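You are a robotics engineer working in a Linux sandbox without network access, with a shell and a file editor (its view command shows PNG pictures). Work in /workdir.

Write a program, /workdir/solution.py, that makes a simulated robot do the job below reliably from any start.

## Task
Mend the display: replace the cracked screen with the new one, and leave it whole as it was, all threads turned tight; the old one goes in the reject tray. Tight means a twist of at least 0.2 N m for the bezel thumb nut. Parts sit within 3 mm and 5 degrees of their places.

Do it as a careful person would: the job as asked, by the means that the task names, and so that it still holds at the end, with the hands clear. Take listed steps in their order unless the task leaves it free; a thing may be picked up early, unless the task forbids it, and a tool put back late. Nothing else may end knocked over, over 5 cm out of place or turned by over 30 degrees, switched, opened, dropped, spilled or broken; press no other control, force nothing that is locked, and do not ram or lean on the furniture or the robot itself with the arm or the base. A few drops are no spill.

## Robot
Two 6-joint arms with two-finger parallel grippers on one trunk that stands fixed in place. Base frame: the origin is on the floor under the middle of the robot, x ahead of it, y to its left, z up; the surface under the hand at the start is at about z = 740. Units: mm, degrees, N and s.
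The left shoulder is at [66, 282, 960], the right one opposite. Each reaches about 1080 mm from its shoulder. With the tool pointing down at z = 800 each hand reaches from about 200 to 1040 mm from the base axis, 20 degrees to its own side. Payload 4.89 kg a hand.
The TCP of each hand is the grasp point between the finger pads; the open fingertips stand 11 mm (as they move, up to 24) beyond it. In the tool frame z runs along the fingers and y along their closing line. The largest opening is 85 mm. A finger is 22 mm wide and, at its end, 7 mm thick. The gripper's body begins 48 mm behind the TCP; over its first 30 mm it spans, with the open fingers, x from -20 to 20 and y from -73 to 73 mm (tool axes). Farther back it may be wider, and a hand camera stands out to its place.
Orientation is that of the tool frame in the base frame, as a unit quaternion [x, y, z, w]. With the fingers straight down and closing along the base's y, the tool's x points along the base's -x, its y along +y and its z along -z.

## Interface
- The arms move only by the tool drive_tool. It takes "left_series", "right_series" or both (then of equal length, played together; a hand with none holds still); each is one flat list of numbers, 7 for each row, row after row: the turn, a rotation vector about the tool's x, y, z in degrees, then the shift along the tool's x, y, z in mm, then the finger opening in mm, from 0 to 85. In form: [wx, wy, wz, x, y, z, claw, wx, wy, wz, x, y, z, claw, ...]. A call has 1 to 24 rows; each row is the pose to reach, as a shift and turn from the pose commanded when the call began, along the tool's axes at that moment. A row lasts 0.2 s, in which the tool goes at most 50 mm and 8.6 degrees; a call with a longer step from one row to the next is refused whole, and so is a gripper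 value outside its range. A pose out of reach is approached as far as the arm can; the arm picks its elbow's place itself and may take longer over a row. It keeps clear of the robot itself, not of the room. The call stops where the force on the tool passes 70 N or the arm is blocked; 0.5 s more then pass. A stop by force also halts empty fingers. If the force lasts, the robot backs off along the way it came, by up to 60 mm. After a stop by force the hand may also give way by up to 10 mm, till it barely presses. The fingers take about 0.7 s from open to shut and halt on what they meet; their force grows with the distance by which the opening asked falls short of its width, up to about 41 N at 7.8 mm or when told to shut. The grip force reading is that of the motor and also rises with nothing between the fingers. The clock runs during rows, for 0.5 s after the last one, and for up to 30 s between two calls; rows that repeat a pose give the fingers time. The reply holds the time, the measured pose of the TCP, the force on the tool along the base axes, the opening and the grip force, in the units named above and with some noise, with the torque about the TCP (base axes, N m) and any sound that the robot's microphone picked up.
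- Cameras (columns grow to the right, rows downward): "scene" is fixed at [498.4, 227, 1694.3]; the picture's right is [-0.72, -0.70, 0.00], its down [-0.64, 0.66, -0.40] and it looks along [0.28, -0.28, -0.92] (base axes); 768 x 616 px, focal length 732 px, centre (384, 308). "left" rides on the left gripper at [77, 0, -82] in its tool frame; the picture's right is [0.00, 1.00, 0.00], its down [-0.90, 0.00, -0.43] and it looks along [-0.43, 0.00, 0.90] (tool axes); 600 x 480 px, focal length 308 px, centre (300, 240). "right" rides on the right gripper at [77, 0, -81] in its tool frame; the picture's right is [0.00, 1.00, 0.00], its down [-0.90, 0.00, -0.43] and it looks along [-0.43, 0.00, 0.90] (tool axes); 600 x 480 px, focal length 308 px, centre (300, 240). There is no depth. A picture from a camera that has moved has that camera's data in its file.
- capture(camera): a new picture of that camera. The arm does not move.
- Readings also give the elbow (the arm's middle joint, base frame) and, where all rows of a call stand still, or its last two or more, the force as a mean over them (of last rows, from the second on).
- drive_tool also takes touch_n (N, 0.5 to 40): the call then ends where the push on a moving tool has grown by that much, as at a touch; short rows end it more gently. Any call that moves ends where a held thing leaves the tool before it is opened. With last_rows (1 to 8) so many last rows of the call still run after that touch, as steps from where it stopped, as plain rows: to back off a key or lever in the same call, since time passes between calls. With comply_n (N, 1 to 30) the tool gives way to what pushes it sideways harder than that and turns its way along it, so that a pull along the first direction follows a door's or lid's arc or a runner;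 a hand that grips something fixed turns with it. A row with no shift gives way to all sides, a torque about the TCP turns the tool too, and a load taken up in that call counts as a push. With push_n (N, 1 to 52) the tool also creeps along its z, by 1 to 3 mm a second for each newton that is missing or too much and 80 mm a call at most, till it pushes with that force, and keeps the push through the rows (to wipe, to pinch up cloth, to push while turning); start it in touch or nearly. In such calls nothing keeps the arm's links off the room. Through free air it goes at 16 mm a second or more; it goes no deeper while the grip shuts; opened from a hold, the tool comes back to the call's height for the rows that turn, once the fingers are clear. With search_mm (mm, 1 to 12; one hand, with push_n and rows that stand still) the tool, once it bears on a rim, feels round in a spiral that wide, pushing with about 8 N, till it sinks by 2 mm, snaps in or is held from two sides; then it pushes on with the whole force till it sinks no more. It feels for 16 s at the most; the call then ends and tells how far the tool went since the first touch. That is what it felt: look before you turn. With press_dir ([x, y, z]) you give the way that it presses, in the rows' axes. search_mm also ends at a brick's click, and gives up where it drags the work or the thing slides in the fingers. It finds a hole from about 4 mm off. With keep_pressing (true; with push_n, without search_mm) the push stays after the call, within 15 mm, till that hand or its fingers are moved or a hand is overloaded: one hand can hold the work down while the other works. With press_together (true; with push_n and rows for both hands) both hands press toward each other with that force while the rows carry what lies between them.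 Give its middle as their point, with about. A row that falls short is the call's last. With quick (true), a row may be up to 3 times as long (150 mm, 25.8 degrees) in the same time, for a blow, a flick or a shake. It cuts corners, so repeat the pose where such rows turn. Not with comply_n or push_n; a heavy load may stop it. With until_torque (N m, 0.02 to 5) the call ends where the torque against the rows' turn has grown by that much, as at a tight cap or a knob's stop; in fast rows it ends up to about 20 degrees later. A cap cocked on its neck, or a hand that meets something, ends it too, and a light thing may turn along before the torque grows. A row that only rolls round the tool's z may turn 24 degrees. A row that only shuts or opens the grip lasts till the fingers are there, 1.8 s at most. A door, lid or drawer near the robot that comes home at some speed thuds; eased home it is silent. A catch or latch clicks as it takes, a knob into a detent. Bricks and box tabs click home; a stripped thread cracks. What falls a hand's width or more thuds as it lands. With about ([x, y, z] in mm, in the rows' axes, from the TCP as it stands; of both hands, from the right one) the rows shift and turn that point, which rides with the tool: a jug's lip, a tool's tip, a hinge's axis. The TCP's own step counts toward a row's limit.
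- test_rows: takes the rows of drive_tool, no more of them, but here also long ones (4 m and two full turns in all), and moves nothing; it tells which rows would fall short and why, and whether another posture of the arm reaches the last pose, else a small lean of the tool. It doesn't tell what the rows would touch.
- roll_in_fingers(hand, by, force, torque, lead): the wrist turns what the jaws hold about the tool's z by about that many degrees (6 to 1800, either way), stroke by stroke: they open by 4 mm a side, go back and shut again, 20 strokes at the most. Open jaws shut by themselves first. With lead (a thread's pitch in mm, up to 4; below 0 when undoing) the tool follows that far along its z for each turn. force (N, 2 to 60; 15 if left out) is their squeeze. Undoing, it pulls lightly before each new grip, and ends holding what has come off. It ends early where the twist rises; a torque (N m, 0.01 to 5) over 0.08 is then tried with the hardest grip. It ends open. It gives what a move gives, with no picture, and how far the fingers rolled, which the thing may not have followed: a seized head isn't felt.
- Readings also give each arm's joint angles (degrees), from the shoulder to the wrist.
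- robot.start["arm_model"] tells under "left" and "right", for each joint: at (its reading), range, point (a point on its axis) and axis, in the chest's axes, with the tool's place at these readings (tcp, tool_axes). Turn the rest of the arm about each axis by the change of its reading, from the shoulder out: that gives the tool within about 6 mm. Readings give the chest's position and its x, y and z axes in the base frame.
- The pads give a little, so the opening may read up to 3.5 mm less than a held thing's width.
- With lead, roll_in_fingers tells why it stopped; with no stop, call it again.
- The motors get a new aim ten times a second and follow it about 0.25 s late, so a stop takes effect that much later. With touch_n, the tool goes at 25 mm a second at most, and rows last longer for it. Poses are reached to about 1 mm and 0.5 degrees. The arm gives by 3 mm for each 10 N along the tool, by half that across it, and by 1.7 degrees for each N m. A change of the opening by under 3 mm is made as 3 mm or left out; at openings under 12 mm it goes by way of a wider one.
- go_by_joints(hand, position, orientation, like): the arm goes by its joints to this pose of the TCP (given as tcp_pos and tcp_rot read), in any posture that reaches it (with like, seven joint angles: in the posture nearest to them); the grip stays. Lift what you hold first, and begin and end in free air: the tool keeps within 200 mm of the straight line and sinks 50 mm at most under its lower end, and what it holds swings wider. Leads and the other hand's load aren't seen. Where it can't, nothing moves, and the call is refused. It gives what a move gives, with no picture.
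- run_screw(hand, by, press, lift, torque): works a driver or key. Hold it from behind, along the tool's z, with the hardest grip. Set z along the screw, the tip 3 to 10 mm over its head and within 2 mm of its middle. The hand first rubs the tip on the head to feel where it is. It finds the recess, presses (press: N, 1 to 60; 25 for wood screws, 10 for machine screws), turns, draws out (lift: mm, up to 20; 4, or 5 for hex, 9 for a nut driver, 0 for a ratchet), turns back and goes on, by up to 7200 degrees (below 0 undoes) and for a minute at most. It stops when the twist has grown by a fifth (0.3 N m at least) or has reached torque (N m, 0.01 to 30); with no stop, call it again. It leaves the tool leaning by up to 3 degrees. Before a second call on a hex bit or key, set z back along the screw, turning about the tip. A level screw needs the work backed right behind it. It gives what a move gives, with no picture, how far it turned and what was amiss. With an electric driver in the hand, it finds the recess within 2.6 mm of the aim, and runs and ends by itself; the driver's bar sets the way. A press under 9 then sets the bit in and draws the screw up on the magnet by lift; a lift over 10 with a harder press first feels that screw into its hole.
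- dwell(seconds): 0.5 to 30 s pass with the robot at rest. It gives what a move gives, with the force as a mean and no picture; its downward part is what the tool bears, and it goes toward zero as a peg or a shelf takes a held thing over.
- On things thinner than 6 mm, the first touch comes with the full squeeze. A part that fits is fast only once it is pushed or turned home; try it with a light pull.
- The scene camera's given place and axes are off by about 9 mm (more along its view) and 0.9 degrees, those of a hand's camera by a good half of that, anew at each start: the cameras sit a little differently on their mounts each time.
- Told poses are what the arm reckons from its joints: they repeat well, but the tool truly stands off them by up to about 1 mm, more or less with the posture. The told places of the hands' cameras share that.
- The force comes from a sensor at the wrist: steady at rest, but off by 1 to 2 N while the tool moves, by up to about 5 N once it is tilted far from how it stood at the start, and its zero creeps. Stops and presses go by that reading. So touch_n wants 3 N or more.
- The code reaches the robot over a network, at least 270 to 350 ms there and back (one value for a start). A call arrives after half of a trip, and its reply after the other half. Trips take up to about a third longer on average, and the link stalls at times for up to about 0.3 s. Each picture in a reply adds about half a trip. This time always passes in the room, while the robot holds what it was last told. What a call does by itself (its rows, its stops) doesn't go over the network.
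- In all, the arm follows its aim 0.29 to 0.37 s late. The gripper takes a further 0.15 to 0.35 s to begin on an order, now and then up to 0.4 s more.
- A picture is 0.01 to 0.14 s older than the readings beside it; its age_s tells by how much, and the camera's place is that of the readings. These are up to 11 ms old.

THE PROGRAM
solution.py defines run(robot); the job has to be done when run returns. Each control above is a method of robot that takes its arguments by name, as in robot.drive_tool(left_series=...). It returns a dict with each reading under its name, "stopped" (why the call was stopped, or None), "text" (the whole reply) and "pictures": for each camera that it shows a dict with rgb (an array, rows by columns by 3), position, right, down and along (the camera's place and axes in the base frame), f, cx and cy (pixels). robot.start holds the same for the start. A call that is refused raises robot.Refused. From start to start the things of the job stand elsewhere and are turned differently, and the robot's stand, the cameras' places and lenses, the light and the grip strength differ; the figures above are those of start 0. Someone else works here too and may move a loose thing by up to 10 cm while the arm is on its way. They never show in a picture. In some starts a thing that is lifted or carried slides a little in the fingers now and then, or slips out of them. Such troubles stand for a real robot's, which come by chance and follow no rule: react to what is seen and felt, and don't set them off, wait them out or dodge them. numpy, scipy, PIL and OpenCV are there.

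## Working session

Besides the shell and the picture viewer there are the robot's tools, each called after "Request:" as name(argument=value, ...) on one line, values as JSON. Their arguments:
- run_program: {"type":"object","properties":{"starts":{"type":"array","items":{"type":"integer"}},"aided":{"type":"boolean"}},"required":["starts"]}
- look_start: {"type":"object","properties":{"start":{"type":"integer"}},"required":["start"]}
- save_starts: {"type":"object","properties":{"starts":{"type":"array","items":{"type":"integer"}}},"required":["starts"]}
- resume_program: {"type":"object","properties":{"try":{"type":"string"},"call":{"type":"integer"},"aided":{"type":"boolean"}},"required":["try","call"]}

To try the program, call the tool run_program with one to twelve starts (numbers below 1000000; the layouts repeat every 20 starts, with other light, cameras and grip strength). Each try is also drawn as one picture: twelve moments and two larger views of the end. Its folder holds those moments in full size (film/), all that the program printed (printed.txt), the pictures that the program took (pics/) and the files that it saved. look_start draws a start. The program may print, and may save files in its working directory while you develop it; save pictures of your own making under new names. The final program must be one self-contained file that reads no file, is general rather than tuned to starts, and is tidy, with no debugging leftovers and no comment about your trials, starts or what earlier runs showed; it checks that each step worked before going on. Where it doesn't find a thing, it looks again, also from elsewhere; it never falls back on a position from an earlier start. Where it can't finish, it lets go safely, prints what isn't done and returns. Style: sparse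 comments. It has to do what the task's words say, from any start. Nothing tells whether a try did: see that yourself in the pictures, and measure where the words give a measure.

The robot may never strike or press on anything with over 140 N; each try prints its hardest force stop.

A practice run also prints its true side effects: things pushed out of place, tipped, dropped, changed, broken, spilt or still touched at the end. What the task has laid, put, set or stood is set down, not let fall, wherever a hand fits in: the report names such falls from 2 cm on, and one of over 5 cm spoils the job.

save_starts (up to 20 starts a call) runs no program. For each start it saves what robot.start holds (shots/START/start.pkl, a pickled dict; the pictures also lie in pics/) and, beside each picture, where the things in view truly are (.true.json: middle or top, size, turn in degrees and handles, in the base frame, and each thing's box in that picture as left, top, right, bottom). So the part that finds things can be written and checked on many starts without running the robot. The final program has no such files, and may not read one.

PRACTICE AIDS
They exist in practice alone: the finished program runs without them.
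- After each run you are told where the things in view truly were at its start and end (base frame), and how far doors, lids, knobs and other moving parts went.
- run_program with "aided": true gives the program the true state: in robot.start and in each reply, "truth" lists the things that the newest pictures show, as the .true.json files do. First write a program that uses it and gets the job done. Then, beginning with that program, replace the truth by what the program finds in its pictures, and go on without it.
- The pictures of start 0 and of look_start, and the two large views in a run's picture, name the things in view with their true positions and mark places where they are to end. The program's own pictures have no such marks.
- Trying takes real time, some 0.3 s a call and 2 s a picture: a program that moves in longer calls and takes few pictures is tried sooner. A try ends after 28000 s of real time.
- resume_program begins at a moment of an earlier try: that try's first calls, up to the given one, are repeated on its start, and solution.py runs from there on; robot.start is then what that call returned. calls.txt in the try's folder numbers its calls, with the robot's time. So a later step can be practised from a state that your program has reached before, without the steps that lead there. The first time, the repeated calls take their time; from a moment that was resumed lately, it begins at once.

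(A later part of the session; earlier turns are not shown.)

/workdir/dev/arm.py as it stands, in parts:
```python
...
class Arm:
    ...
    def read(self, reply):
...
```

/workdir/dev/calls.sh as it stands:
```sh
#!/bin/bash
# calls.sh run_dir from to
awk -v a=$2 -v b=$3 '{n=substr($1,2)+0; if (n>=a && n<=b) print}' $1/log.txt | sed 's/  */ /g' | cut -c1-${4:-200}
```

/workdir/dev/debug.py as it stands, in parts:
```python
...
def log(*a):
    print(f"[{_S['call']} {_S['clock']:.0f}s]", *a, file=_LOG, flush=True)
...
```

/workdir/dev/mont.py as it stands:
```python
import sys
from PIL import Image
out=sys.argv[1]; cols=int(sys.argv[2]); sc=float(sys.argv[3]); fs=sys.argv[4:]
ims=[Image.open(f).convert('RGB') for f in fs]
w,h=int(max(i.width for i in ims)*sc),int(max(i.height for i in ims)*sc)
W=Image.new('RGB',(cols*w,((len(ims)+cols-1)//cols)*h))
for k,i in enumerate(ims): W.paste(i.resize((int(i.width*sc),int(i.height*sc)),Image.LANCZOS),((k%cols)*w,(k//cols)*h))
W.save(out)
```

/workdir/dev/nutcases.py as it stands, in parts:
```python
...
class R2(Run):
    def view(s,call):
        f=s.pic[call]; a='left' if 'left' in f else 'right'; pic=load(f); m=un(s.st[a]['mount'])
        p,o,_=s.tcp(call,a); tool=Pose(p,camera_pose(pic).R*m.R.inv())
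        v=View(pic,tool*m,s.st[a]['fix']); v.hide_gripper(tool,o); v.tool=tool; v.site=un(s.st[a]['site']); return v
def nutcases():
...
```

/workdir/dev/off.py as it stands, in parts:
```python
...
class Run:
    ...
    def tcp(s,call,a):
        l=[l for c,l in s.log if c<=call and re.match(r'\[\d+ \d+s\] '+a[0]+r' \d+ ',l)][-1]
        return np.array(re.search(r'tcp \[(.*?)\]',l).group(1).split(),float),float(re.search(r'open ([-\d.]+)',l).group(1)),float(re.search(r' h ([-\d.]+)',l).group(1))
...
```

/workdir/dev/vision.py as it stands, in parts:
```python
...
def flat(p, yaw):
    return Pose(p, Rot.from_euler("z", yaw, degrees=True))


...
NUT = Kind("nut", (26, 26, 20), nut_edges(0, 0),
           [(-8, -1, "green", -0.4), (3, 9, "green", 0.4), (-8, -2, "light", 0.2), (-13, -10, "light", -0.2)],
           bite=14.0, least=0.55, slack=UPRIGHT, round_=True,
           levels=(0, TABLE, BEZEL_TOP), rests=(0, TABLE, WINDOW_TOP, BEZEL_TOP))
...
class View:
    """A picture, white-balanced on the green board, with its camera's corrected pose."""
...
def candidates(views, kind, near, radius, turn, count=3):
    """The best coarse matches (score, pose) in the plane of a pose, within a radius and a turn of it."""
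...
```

```bash
cd /workdir; python dev/mont.py /tmp/m.png 3 0.8 runs/017_start8/fit_0093_018.jpg runs/017_start8/fit_0101_020.jpg runs/017_start8/fit_0103_021.jpg runs/017_start11/fit_0317_034.jpg runs/017_start3/fit_0206_025.jpg runs/017_start5/fit_0186_025.jpg; grep -E "tumbled|DROP" runs/017_start8/log.txt | head -60 | sed 's/  */ /g' | cut -c1-170;  dev/calls.sh runs/017_start11 205 267 150 | grep -v "tumbled\|claw 85"
```

```text
[82 182s] DROP right nut [ -4. -84. 75.]
[91 196s] spot tumbled 3 [637.9 -34.8 750.6] yaw 89.35 tilt 98.02 sup 0.54 lead 71 c [638.08 -24.92 751.96] TRUE [663.0, 159.0, 796.0] yaw -90.0 tilt 0 z [786.0, 806.0]
[91 196s] spot tumbled 3 [688.8 -34.7 749.3] yaw 91.29 tilt 99.51 sup 0.55 lead 64 c [688.37 -24.84 750.97] TRUE [663.0, 159.0, 796.0] yaw -90.0 tilt 0 z [786.0, 806.0]
[91 196s] spot tumbled 3 [687.7 -15.4 753.4] yaw 88.95 tilt 78.50 sup 0.52 lead 52 c [687.33 -25.15 751.36] TRUE [663.0, 159.0, 796.0] yaw -90.0 tilt 0 z [786.0, 806.0]
[93 211s] spot tumbled 1 [640.4 -18.5 773.3] yaw 92.14 tilt 87.79 sup 0.71 lead 62 c [641.19 -28.51 772.9 ] TRUE [663.0, 159.0, 796.0] yaw -90.0 tilt 0 z [786.0, 806.0]
[93 211s] spot tumbled 1 [610.3 -127.0 760.7] yaw 270.06 tilt 99.43 sup 0.71 lead 61 c [ 610.34 -136.84 762.31] TRUE [401.0, -55.0, 753.0] yaw -21.0 tilt 90 z [738.0, 769
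[93 211s] spot tumbled 1 [608.9 -145.8 750.7] yaw 270.20 tilt 81.23 sup 0.68 lead 43 c [ 608.8 -135.89 749.2 ] TRUE [401.0, -55.0, 753.0] yaw -21.0 tilt 90 z [738.0, 769.
[99 228s] spot tumbled 3 [654.1 -30.6 798.7] yaw 89.97 tilt 62.03 sup 0.44 lead 27 c [654.12 -39.47 794.02] TRUE [663.0, 159.0, 796.0] yaw -90.0 tilt 0 z [786.0, 806.0]
[99 228s] spot tumbled 3 [638.6 -15.5 755.0] yaw 91.88 tilt 84.69 sup 0.45 lead -18 c [639.2 -25.39 754.09] TRUE [663.0, 159.0, 796.0] yaw -90.0 tilt 0 z [786.0, 806.0]
[99 228s] spot tumbled 3 [686.8 -25.9 765.0] yaw 359.85 tilt 9.43 sup 0.28 lead -78 c [687.13 -24.31 755.18] TRUE [663.0, 159.0, 796.0] yaw -90.0 tilt 0 z [786.0, 806.0]
[101 241s] spot tumbled 1 [663.7 160.6 803.5] yaw 359.88 tilt 5.22 sup 0.88 lead 95 c [664.35 161.2 793.52] TRUE [663.0, 159.0, 796.0] yaw -90.0 tilt 0 z [786.0, 806.0]
[101 241s] spot tumbled 1 [628.3 -25.6 739.8] yaw 0.26 tilt 98.78 sup 0.72 lead 76 c [638.19 -25.55 741.34] TRUE [663.0, 159.0, 796.0] yaw -90.0 tilt 0 z [786.0, 806.0]
[101 241s] spot tumbled 1 [684.5 195.1 758.0] yaw 299.56 tilt 54.68 sup 0.56 lead 46 c [679.01 201.18 752.23] TRUE [663.0, 159.0, 796.0] yaw -90.0 tilt 0 z [786.0, 806.0]
[103 249s] spot tumbled 1 [661.9 161.6 802.6] yaw 0.11 tilt 4.93 sup 0.85 lead 82 c [661.27 162.22 792.59] TRUE [663.0, 159.0, 796.0] yaw -90.0 tilt 0 z [786.0, 806.0]
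[103 249s] spot tumbled 1 [646.6 193.5 760.7] yaw 240.00 tilt 49.90 sup 0.67 lead 64 c [650.43 200.12 754.3 ] TRUE [663.0, 159.0, 796.0] yaw -90.0 tilt 0 z [786.0, 806.0]
[103 249s] spot tumbled 1 [703.1 -18.8 789.5] yaw 179.42 tilt 96.92 sup 0.63 lead 39 c [693.15 -18.56 790.71] TRUE [663.0, 159.0, 796.0] yaw -90.0 tilt 0 z [786.0, 806.0]
[109 264s] spot tumbled 3 [662.8 159.4 806.1] yaw 359.99 tilt 2.29 sup 0.86 lead 227 c [662.7 158.99 796.07] TRUE [663.0, 159.0, 796.0] yaw -90.0 tilt 0 z [786.0, 806.0]
[109 264s] spot tumbled 3 [688.1 174.7 753.5] yaw 210.53 tilt 27.17 sup 0.34 lead -67 c [691.89 177.3 744.56] TRUE [663.0, 159.0, 796.0] yaw -90.0 tilt 0 z [786.0, 806.0]
[109 264s] spot tumbled 3 [646.9 174.5 753.3] yaw 359.64 tilt 80.84 sup 0.38 lead -82 c [637.02 174.67 751.68] TRUE [663.0, 159.0, 796.0] yaw -90.0 tilt 0 z [786.0, 806.0
[111 279s] spot tumbled 1 [683.9 -41.7 791.6] yaw 180.95 tilt 84.05 sup 0.67 lead 61 c [693.82 -41.4 790.59] TRUE [663.0, 159.0, 796.0] yaw -90.0 tilt 0 z [786.0, 806.0]
[111 279s] spot tumbled 1 [687.9 -24.3 769.3] yaw 120.63 tilt 58.96 sup 0.67 lead 56 c [691.43 -32.09 764.12] TRUE [663.0, 159.0, 796.0] yaw -90.0 tilt 0 z [786.0, 806.0]
[111 279s] spot tumbled 1 [707.6 -103.8 738.6] yaw 302.08 tilt 89.06 sup 0.65 lead 49 c [702.01 -95.55 738.47] TRUE [663.0, 159.0, 796.0] yaw -90.0 tilt 0 z [786.0, 806.0
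[113 291s] spot tumbled 1 [637.1 -24.9 771.3] yaw 58.96 tilt 58.83 sup 0.75 lead 72 c [634.18 -32.95 766.13] TRUE [663.0, 159.0, 796.0] yaw -90.0 tilt 0 z [786.0, 806.0]
[113 291s] spot tumbled 1 [640.4 -43.3 793.8] yaw 358.05 tilt 85.49 sup 0.69 lead 69 c [630.5 -42.59 793. ] TRUE [663.0, 159.0, 796.0] yaw -90.0 tilt 0 z [786.0, 806.0]
[113 291s] spot tumbled 1 [718.1 -103.4 762.7] yaw 0.42 tilt 64.81 sup 0.67 lead 49 c [ 709.04 -103.15 758.44] TRUE [663.0, 159.0, 796.0] yaw -90.0 tilt 0 z [786.0, 806.0
[115 302s] spot tumbled 1 [639.4 -14.5 756.4] yaw 60.68 tilt 49.05 sup 0.69 lead 71 c [638. -21.97 749.87] TRUE [663.0, 159.0, 796.0] yaw -90.0 tilt 0 z [786.0, 806.0]
[115 302s] spot tumbled 1 [706.9 -110.4 800.3] yaw 59.07 tilt 57.53 sup 0.70 lead 69 c [ 706.83 -118.8 794.93] TRUE [663.0, 159.0, 796.0] yaw -90.0 tilt 0 z [786.0, 806.0
[115 302s] spot tumbled 1 [787.6 -85.5 745.9] yaw 324.39 tilt 90.25 sup 0.70 lead 67 c [795.1 -92.1 745.91] TRUE [663.0, 159.0, 796.0] yaw -90.0 tilt 0 z [786.0, 806.0]
[121 315s] spot tumbled 3 [710.0 -91.3 765.0] yaw 89.77 tilt 61.84 sup 0.44 lead 10 c [ 710.24 -100.1 760.28] TRUE [663.0, 159.0, 796.0] yaw -90.0 tilt 0 z [786.0, 806.0]
[121 315s] spot tumbled 3 [763.8 -109.0 802.4] yaw 89.98 tilt 61.63 sup 0.38 lead -82 c [ 763.83 -117.82 797.64] TRUE [663.0, 159.0, 796.0] yaw -90.0 tilt 0 z [786.0, 806
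[121 315s] spot tumbled 3 [694.3 -165.8 756.1] yaw 179.91 tilt 87.71 sup 0.31 lead -95 c [ 704.29 -165.87 755.67] TRUE [401.0, -55.0, 753.0] yaw -21.0 tilt 90 z [738.0, 7
[123 325s] spot tumbled 1 [663.1 160.7 801.5] yaw 240.97 tilt 21.96 sup 0.95 lead 80 c [664.4 164.21 792.2 ] TRUE [663.0, 159.0, 796.0] yaw -90.0 tilt 0 z [786.0, 806.0]
[123 325s] spot tumbled 1 [681.0 181.6 747.7] yaw 23.73 tilt 100.79 sup 0.62 lead 45 c [690.35 184.51 749.59] TRUE [663.0, 159.0, 796.0] yaw -90.0 tilt 0 z [786.0, 806.0]
[123 325s] spot tumbled 1 [638.5 191.9 753.3] yaw 125.35 tilt 66.03 sup 0.64 lead 41 c [638.6 182.77 749.29] TRUE [663.0, 159.0, 796.0] yaw -90.0 tilt 0 z [786.0, 806.0]
[125 334s] spot tumbled 1 [637.4 -38.2 760.0] yaw 95.16 tilt 95.03 sup 0.76 lead 89 c [635.66 -28.38 760.85] TRUE [663.0, 159.0, 796.0] yaw -90.0 tilt 0 z [786.0, 806.0]
[125 334s] spot tumbled 1 [618.8 -25.1 800.1] yaw 91.06 tilt 79.21 sup 0.73 lead 66 c [619.15 -34.93 798.23] TRUE [663.0, 159.0, 796.0] yaw -90.0 tilt 0 z [786.0, 806.0]
[125 334s] spot tumbled 1 [596.3 -118.0 797.4] yaw 269.86 tilt 98.75 sup 0.68 lead 47 c [ 596.23 -127.92 798.91] TRUE [401.0, -55.0, 753.0] yaw -21.0 tilt 90 z [738.0, 76
[131 348s] spot tumbled 3 [640.5 -20.3 761.8] yaw 60.09 tilt 59.61 sup 0.52 lead 37 c [636.05 -27.76 756.73] TRUE [663.0, 159.0, 796.0] yaw -90.0 tilt 0 z [786.0, 806.0]
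[131 348s] spot tumbled 3 [636.5 31.6 766.8] yaw 1.34 tilt 103.93 sup 0.26 lead -72 c [646.22 32.1 769.19] TRUE [663.0, 159.0, 796.0] yaw -90.0 tilt 0 z [786.0, 806.0]
[131 348s] spot tumbled 3 [683.1 -16.4 798.8] yaw 0.02 tilt 49.46 sup 0.30 lead -141 c [675.46 -16.57 792.33] TRUE [663.0, 159.0, 796.0] yaw -90.0 tilt 0 z [786.0, 806.0]
[133 359s] spot tumbled 1 [689.0 -34.6 752.1] yaw 88.06 tilt 98.34 sup 0.68 lead 63 c [689.71 -24.76 753.57] TRUE [663.0, 159.0, 796.0] yaw -90.0 tilt 0 z [786.0, 806.0]
[133 359s] spot tumbled 1 [731.6 -116.1 818.8] yaw 180.43 tilt 111.39 sup 0.61 lead 54 c [ 722.27 -116.2 822.48] TRUE [663.0, 159.0, 796.0] yaw -90.0 tilt 0 z [786.0, 806
[133 359s] spot tumbled 1 [683.6 -108.3 750.1] yaw 180.28 tilt 65.16 sup 0.61 lead 53 c [ 692.71 -108.5 745.88] TRUE [663.0, 159.0, 796.0] yaw -90.0 tilt 0 z [786.0, 806.
[139 372s] spot tumbled 3 [638.9 -14.1 753.4] yaw 89.97 tilt 71.90 sup 0.61 lead 120 c [638.89 -23.61 750.26] TRUE [663.0, 159.0, 796.0] yaw -90.0 tilt 0 z [786.0, 806.0]
[139 372s] spot tumbled 3 [688.5 -34.8 749.9] yaw 90.58 tilt 97.78 sup 0.56 lead 60 c [688.3 -24.9 751.26] TRUE [663.0, 159.0, 796.0] yaw -90.0 tilt 0 z [786.0, 806.0]
[139 372s] spot tumbled 3 [633.8 31.6 776.7] yaw 195.95 tilt 87.40 sup 0.43 lead 13 c [643.81 31.94 776.24] TRUE [663.0, 159.0, 796.0] yaw -90.0 tilt 0 z [786.0, 806.0]
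[141 383s] spot tumbled 1 [681.6 -22.3 787.8] yaw 89.36 tilt 78.22 sup 0.71 lead 61 c [681.37 -32.12 785.75] TRUE [663.0, 159.0, 796.0] yaw -90.0 tilt 0 z [786.0, 806.0]
[141 383s] spot tumbled 1 [640.8 -19.1 775.1] yaw 92.34 tilt 87.63 sup 0.67 lead 54 c [641.61 -29.08 774.69] TRUE [663.0, 159.0, 796.0] yaw -90.0 tilt 0 z [786.0, 806.0]
[141 383s] spot tumbled 1 [609.3 -128.1 753.7] yaw 269.88 tilt 99.59 sup 0.71 lead 49 c [ 609.22 -137.98 755.33] TRUE [401.0, -55.0, 753.0] yaw -21.0 tilt 90 z [738.0, 76
[147 396s] spot tumbled 3 [638.3 -14.8 753.5] yaw 89.89 tilt 82.98 sup 0.47 lead 5 c [638.27 -24.69 752.32] TRUE [663.0, 159.0, 796.0] yaw -90.0 tilt 0 z [786.0, 806.0]
[147 396s] spot tumbled 3 [687.0 -15.7 756.4] yaw 88.06 tilt 82.61 sup 0.45 lead -13 c [686.36 -25.58 755.11] TRUE [663.0, 159.0, 796.0] yaw -90.0 tilt 0 z [786.0, 806.0]
[147 396s] spot tumbled 3 [642.1 -39.8 759.0] yaw 329.17 tilt 40.72 sup 0.34 lead -94 c [637.1 -35.57 751.41] TRUE [663.0, 159.0, 796.0] yaw -90.0 tilt 0 z [786.0, 806.0]
[149 405s] spot tumbled 1 [663.4 160.2 804.1] yaw 359.88 tilt 5.32 sup 0.85 lead 93 c [663.98 160.97 794.13] TRUE [663.0, 159.0, 796.0] yaw -90.0 tilt 0 z [786.0, 806.0]
[149 405s] spot tumbled 1 [675.3 196.7 760.7] yaw 180.46 tilt 58.31 sup 0.54 lead 45 c [683.79 196.07 755.42] TRUE [663.0, 159.0, 796.0] yaw -90.0 tilt 0 z [786.0, 806.0]
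[149 405s] spot tumbled 1 [643.1 -21.5 775.9] yaw 357.62 tilt 88.91 sup 0.61 lead 32 c [633.14 -20.62 775.68] TRUE [663.0, 159.0, 796.0] yaw -90.0 tilt 0 z [786.0, 806.0]
[151 413s] spot tumbled 1 [661.9 162.0 802.1] yaw 0.05 tilt 3.52 sup 0.86 lead 94 c [661.57 162.52 792.1 ] TRUE [663.0, 159.0, 796.0] yaw -90.0 tilt 0 z [786.0, 806.0]
[151 413s] spot tumbled 1 [686.8 -22.5 757.6] yaw 179.82 tilt 83.85 sup 0.71 lead 72 c [696.74 -22.53 756.57] TRUE [663.0, 159.0, 796.0] yaw -90.0 tilt 0 z [786.0, 806.0]
[151 413s] spot tumbled 1 [644.5 201.3 752.5] yaw 211.70 tilt 43.43 sup 0.67 lead 55 c [648.7 206.8 745.24] TRUE [663.0, 159.0, 796.0] yaw -90.0 tilt 0 z [786.0, 806.0]
[153 420s] spot tumbled 1 [635.0 -30.1 743.1] yaw 90.42 tilt 108.24 sup 0.67 lead 61 c [634.88 -20.56 746.27] TRUE [663.0, 159.0, 796.0] yaw -90.0 tilt 0 z [786.0, 806.0]
[153 420s] spot tumbled 1 [689.3 -29.4 774.5] yaw 90.07 tilt 58.86 sup 0.57 lead 58 c [689.2 -37.99 769.31] TRUE [663.0, 159.0, 796.0] yaw -90.0 tilt 0 z [786.0, 806.0]
[205 482s] level nut NOT LEVEL
[205 482s] TURN left nut [730.9 267.3 764.2] yaw 2.17 tilt 90.42 sup 0.86 misses 1
[206 494s] l 14 claw 40 tcp [733.7 267.7 836.3] err [-0.15 0.19 0.22] h 184.2 tilt 0.2 F [ 0.34 0.53 -0.28] M [-0.07 0.05 0. ] open 40.1 
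[207 496s] l 6 {'touch_n': 5} claw 40 tcp [734.2 267.6 810. ] err [0.35 0.09 0.24] h 184.2 tilt 0.1 F [0.1 0.7 0.1] M [-0.1 0.04 0.01] open 40.1 
[208 499s] l 10 {'touch_n': 5} claw 40 tcp [734.2 267.6 781.7] err [ 0.35 0.09 -0.06] h 184.2 tilt 0.1 F [0.3 0.1 0.5] M [-0.04 0.03 0. ] open 40.1 
[209 501s] l 3 claw 32 tcp [734.2 267.9 782.5] err [0.35 0.39 0.74] h 184.2 tilt 0.1 F [0.24 0.31 1.14] M [0.01 0.06 0. ] open 32.5 
[210 502s] l 3 claw 32 tcp [734.2 267.9 782.5] err [0.35 0.39 1.25] h 184.2 tilt 0.2 F [0.22 0.16 2.69] M [-0.01 0.06 0.01] open 32.5 
[211 504s] l 3 claw 32 tcp [734.2 267.9 782.5] err [0.35 0.39 1.25] h 184.2 tilt 0.2 F [0.19 0.17 2.77] M [-0.01 0.07 0.02] open 32.5 
[212 505s] l 3 claw 32 tcp [734.2 267.8 782.4] err [0.35 0.29 1.67] h 184.3 tilt 0.2 F [-0.39 0.08 4.79] M [0.07 0.09 0.01] open 32.5 
[213 507s] l 3 claw 32 tcp [734.2 267.8 782.4] err [0.35 0.29 1.67] h 184.3 tilt 0.2 F [-0.43 0.11 4.89] M [0.05 0.07 0.01] open 32.5 
[213 507s] RETRY the fingers met something beside the left nut
[214 508s] l 4 claw 32 tcp [733.7 267.6 836. ] err [-0.15 0.09 -0.08] h 184.2 tilt 0.1 F [-0.03 0.38 -0.02] M [-0.05 0.03 0. ] open 31.9 
[220 517s] level nut NOT LEVEL
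[220 517s] TURN left nut [730.8 267.1 763.6] yaw 182.21 tilt 89.80 sup 0.80 misses 2
[221 526s] l 4 claw 40 tcp [736.3 270.4 836.4] err [-0.23 -0.12 0.32] h 94.4 tilt 0.2 F [ 0.23 0.44 -0.14] M [-0.04 0.13 0.02] open 39.5 
[222 529s] l 6 {'touch_n': 5} claw 40 tcp [737.4 270.3 808.8] err [ 0.87 -0.22 -0.28] h 94.4 tilt 0.2 F [0.4 0.8 0.6] M [-0.12 0.07 0.02] open 39.5 
[223 532s] l 10 {'touch_n': 5} claw 40 tcp [736.6 270.1 782. ] err [ 0.07 -0.42 0.92] h 94.3 tilt 0.1 F [ 0. -0.1 0.9] M [-0.03 0.04 0.01] open 39.5 
[224 533s] l 3 claw 32 tcp [737.6 270.2 782.3] err [ 1.07 -0.32 1.22] h 94.3 tilt 0.2 F [1.4 0.24 3.01] M [-0.01 -0.01 0.01] open 31.9 
[225 535s] l 3 claw 32 tcp [737.6 270.2 782.3] err [ 1.07 -0.32 2.07] h 94.3 tilt 0.2 F [1.77 0.33 3.41] M [ 0.04 -0.02 -0.01] open 31.9 
[226 536s] l 3 claw 32 tcp [737.6 270.2 782.3] err [ 1.07 -0.32 2.07] h 94.3 tilt 0.2 F [1.76 0.31 3.43] M [ 0.01 -0.02 0. ] open 31.9 
[227 538s] l 3 claw 32 tcp [737.4 270.2 782.2] err [ 0.87 -0.32 2.83] h 94.2 tilt 0.4 F [ 2.27 -0.94 5.87] M [ 0.01 -0.08 -0.01] open 31.9 
[228 539s] l 3 claw 32 tcp [737.4 270.2 782.3] err [ 0.87 -0.32 2.93] h 94.2 tilt 0.4 F [ 2.27 -0.89 5.8 ] M [ 0.03 -0.08 -0.02] open 31.9 
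[228 539s] RETRY the fingers met something beside the left nut
[229 541s] l 4 claw 32 tcp [736.8 270.5 836.2] err [ 0.27 -0.02 0.12] h 94.4 tilt 0.2 F [-0.01 0.43 -0.17] M [ 0. 0.06 -0.01] open 31.5 
[235 547s] level nut NOT LEVEL
[235 547s] TURN left nut [730.7 267.3 764.2] yaw 182.13 tilt 89.91 sup 0.84 misses 3
[236 558s] l 9 claw 40 tcp [734.4 270. 836. ] err [ 0.01 0.25 -0.08] h 139.1 tilt 0.2 F [0.41 0.22 0.24] M [0. 0.06 0. ] open 40.5 
[237 560s] l 6 {'touch_n': 5} claw 40 tcp [734.3 269.8 809.2] err [-0.09 0.05 -0.48] h 139.1 tilt 0.2 F [0.2 0.9 0.5] M [-0.13 0.05 0.01] open 40.5 
[238 562s] l 10 {'touch_n': 5} claw 40 tcp [734.1 269.8 781.6] err [-0.29 0.05 -0.08] h 139.1 tilt 0.2 F [0.3 0.4 0.9] M [-0.06 0.04 0.01] open 40.5 
[239 564s] l 3 claw 32 tcp [734.4 269.9 782.4] err [0.01 0.15 0.72] h 139.2 tilt 0.3 F [0.49 0.95 1.74] M [-0.08 -0.02 0.01] open 32.5 
[240 566s] l 3 claw 32 tcp [734.4 269.9 782.4] err [0.01 0.15 1.23] h 139.2 tilt 0.3 F [0.37 0.99 2.78] M [-0.07 -0.04 0.01] open 32.5 
[241 567s] l 3 claw 32 tcp [734.4 269.9 782.4] err [0.01 0.15 1.23] h 139.2 tilt 0.3 F [0.34 0.94 2.82] M [-0.03 -0.03 0.01] open 32.5 
[242 569s] l 3 claw 32 tcp [734.4 269.9 782.4] err [0.01 0.15 1.73] h 139.2 tilt 0.3 F [-0.36 0.84 4.93] M [ 0. -0.04 0. ] open 32.5 
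[243 570s] l 3 claw 32 tcp [734.4 269.9 782.4] err [0.01 0.15 1.73] h 139.2 tilt 0.3 F [-0.3 0.88 4.97] M [ 0.01 -0.03 0. ] open 32.5 
[243 570s] RETRY the fingers met something beside the left nut
[244 572s] l 4 claw 32 tcp [734.3 270.1 836.4] err [-0.09 0.35 0.32] h 139.1 tilt 0.1 F [-0.33 0.29 -0.3 ] M [-0.03 0. 0. ] open 32.5 
[250 580s] level nut NOT LEVEL
[250 580s] TURN left nut [730.9 267.1 763.7] yaw 2.17 tilt 90.05 sup 0.84 misses 4
[251 591s] l 8 claw 40 tcp [738.9 270.4 835.6] err [ 0.09 0.54 -0.48] h 49.2 tilt 0.2 F [0.46 0.71 0.19] M [-0.13 0.09 0. ] open 39.5 
[252 593s] l 6 {'touch_n': 5} claw 40 tcp [738.9 270.2 809. ] err [ 0.09 0.34 -0.25] h 49.2 tilt 0.3 F [-0.4 0.2 0.4] M [-0.04 -0.05 0. ] open 39.5 
[253 596s] l 10 {'touch_n': 5} claw 40 tcp [739.6 269.7 781.8] err [ 0.79 -0.16 0.55] h 49.3 tilt 0.3 F [0.1 0.8 1.6] M [-0.12 0.07 0.02] open 40.1 
[254 597s] l 3 claw 32 tcp [739.3 269.8 782.4] err [ 0.49 -0.06 1.15] h 49.2 tilt 0.1 F [-0.35 0.77 2.25] M [-0.03 0.07 0.02] open 31.9 
[255 599s] l 3 claw 32 tcp [739.3 269.8 782.4] err [ 0.49 -0.06 1.96] h 49.2 tilt 0.1 F [-0.72 0.65 4.45] M [-0.05 0.06 0.03] open 31.9 
[256 600s] l 3 claw 32 tcp [739.3 269.8 782.4] err [ 0.49 -0.06 1.96] h 49.2 tilt 0.1 F [-0.69 0.64 4.49] M [0.02 0.08 0.02] open 31.9 
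[256 600s] RETRY the fingers met something beside the left nut
[257 602s] l 4 claw 32 tcp [738.8 269.8 836.3] err [-0.01 -0.06 0.22] h 49.3 tilt 0.3 F [-0.22 0.47 -0.38] M [-0.1 0. -0.01] open 31.9 
[263 610s] level nut NOT LEVEL
[263 610s] TURN left nut [730.8 267.3 763.6] yaw 182.05 tilt 89.91 sup 0.78 misses 5
[264 621s] l 14 claw 40 tcp [733.6 267.6 836.4] err [-0.19 0.13 0.32] h 184.1 tilt 0.2 F [ 0.52 0.4 -0.47] M [-0.04 0.07 -0.01] open 39.5 
[265 624s] l 6 {'touch_n': 5} claw 40 tcp [733.3 267. 809.3] err [-0.49 -0.47 0.2 ] h 184.1 tilt 0.2 F [ 0. 0.7 -0.2] M [-0.1 0.01 0.01] open 39.5 
[266 626s] l 10 {'touch_n': 5} claw 40 tcp [733.7 267.5 781.7] err [-0.09 0.03 0.6 ] h 184.1 tilt 0.2 F [0.1 0.1 1.4] M [-0.03 0. 0.01] open 39.5 
[267 628s] l 3 claw 32 tcp [733.6 268.1 782.2] err [-0.19 0.63 1.1 ] h 184.1 tilt 0.4 F [-0.43 1.8 3.82] M [0.04 0.07 0. ] open 31.9 
[267 628s] RETRY the fingers met something beside the left nut
```

View /tmp/m.png

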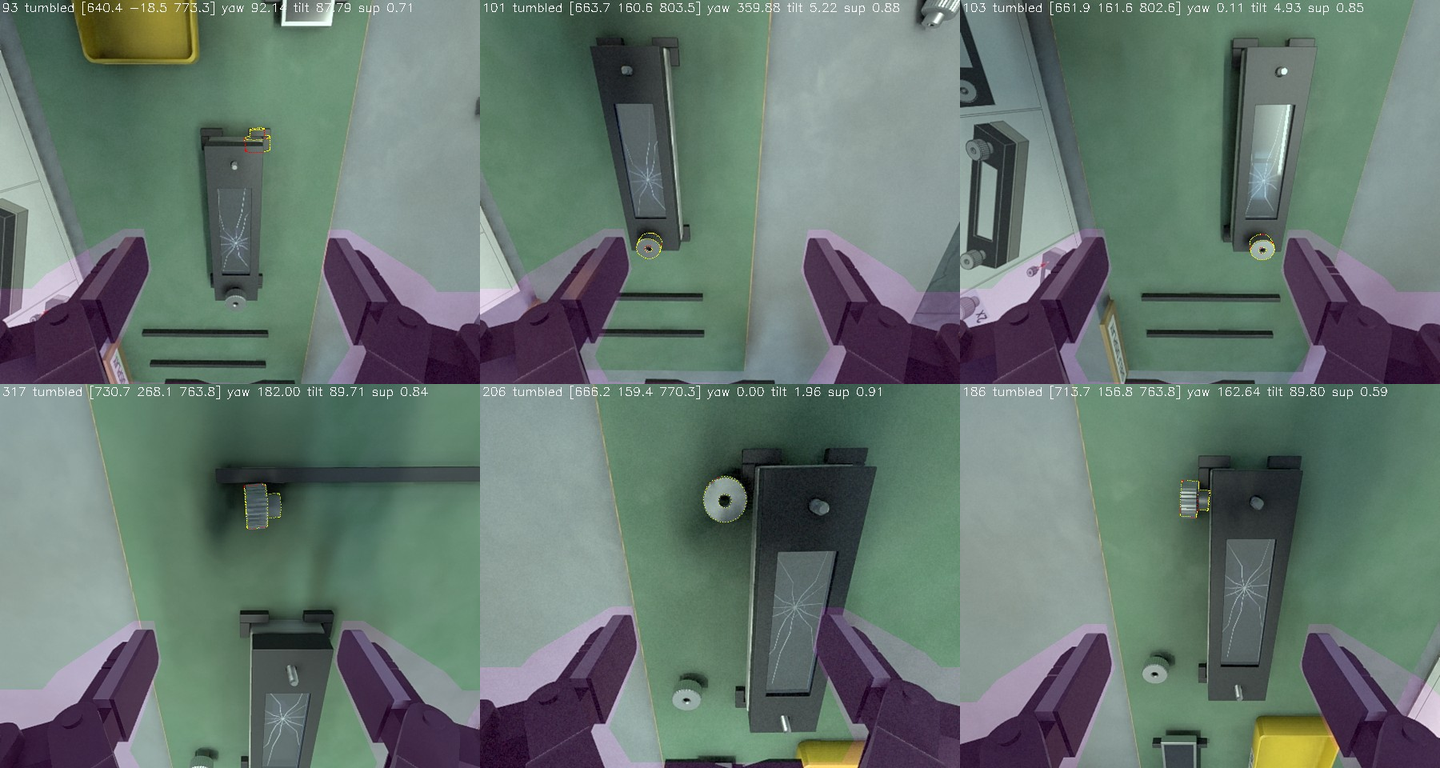

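```bash
cd /workdir; grep -h "spot nut" runs/0{08,09,10,11,12,13,14,15}_*/log.txt /dev/null -H | grep -E "z \[7[34][0-9]" | grep -v "tilt [1-9][0-9]* z" | cut -c1-200 | head; cat > dev/t42.py <<'E'
exec(open('/workdir/dev/nutcases.py').read())
# rank of the true nut among coarse candidates, wide views of run 016/017
cases=[]
for R,c,kind,P,t in nutcases():
    if kind=='far': cases.append((R,c,P,t))
R=R2('/workdir/runs/017_start8')
for c in sorted(R.pic):
    if 90<c<200 and R.tcp(c,'right')[0][2]>900 and np.linalg.norm(R.tcp(c,'right')[0][:2]-[401,-55])<190: cases.append((R,c,np.array([401,-55,753.]),90))
R=R2('/workdir/runs/017_start5')
for c in sorted(R.pic):
    if 186<c<230 and R.tcp(c,'left')[0][2]>900 and np.linalg.norm(R.tcp(c,'left')[0][:2]-[724,157])<150: cases.append((R,c,np.array([724,157,763.]),90))
_fa=View.from_above
def fa(s,*a):
    f=_fa(s,*a); g=np.log(f['grey']+10); seen=cv2.erode(f['seen'],np.ones((3,3)))
    f['busy']=(np.tanh(cv2.morphologyEx(g,cv2.MORPH_GRADIENT,np.ones((2,2)))/SC)*seen).astype(np.float32); return f
View.from_above=fa
Z0=list(NUT.zones); views=[(R.view(c),P,t,R,c) for R,c,P,t in cases]
for SC,zones in ((.3,Z0),(.3,Z0+[(-13,1,'busy',.5),(7,15,'busy',-.5)]),(.3,Z0+[(-13,1,'busy',1),(7,15,'busy',-1)]),(.3,Z0[2:]+[(-8,-1,'green',-.3),(3,9,'green',.1),(-13,1,'busy',1),(7,15,'busy',-1)]),(.2,Z0[2:]+[(-8,-1,'green',-.3),(3,9,'green',.1),(-13,1,'busy',1),(7,15,'busy',-.5)]),(.3,[(-8,-1,'green',-.3),(3,9,'green',.1),(-13,1,'busy',1),(7,15,'busy',-1)])):
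    NUT.zones=zones; out=[]
    for v,P,t,R,c in views:
        z=min((0,-10,36),key=lambda z:abs(z+762-P[2]))
        cs=candidates([v],NUT,flat([*v.tool.p[:2],v.site.p[2]+z+13],0),190,0,15)
        r=[i for i,(s,p) in enumerate(cs) if np.linalg.norm(p.p[:2]-P[:2])<10]; out.append(r[0] if r else 15)
    print(''.join('%x'%o for o in out),np.mean(out))
print([(v[3].d[-2:],v[4],v[2]) for v in views[60:]])
E
python dev/t42.py
```

```text
00010100000000010100000100010100000102000000010100053f0000000120210000034040ff212269 1.2380952380952381
00011200000000012100000100010100000102000000000100054c0000010100600000016030ff101147 1.1666666666666667
000144000000000121000001000101000001010000000000000657000101000080000000703022100149 0.8928571428571429
0001042430000001f100000100000100010106000001000000082f0001010000f0000301f4f00010003f 1.6785714285714286
0011064370000001c10000010000010001010d100001000100061f0001010000f0000602f8f000100024 1.7619047619047619
0002ba1240000003910220600000000001010200000200000001a10001110100f0000000a0a100000044 1.4166666666666667
[('t8', 89, 90), ('t8', 95, 90), ('t8', 99, 90), ('t8', 103, 90), ('t8', 107, 90), ('t3', 88, 159), ('t3', 90, 159), ('t3', 92, 159), ('t3', 101, 159), ('t3', 146, 51), ('t3', 148, 51), ('t3', 150, 51), ('t3', 152, 51), ('t3', 156, 51), ('t3', 160, 51), ('t3', 164, 51), ('t8', 125, 90), ('t8', 173, 90), ('t5', 188, 90), ('t5', 196, 90), ('t5', 204, 90), ('t5', 212, 90), ('t5', 214, 90), ('t5', 226, 90)]
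```

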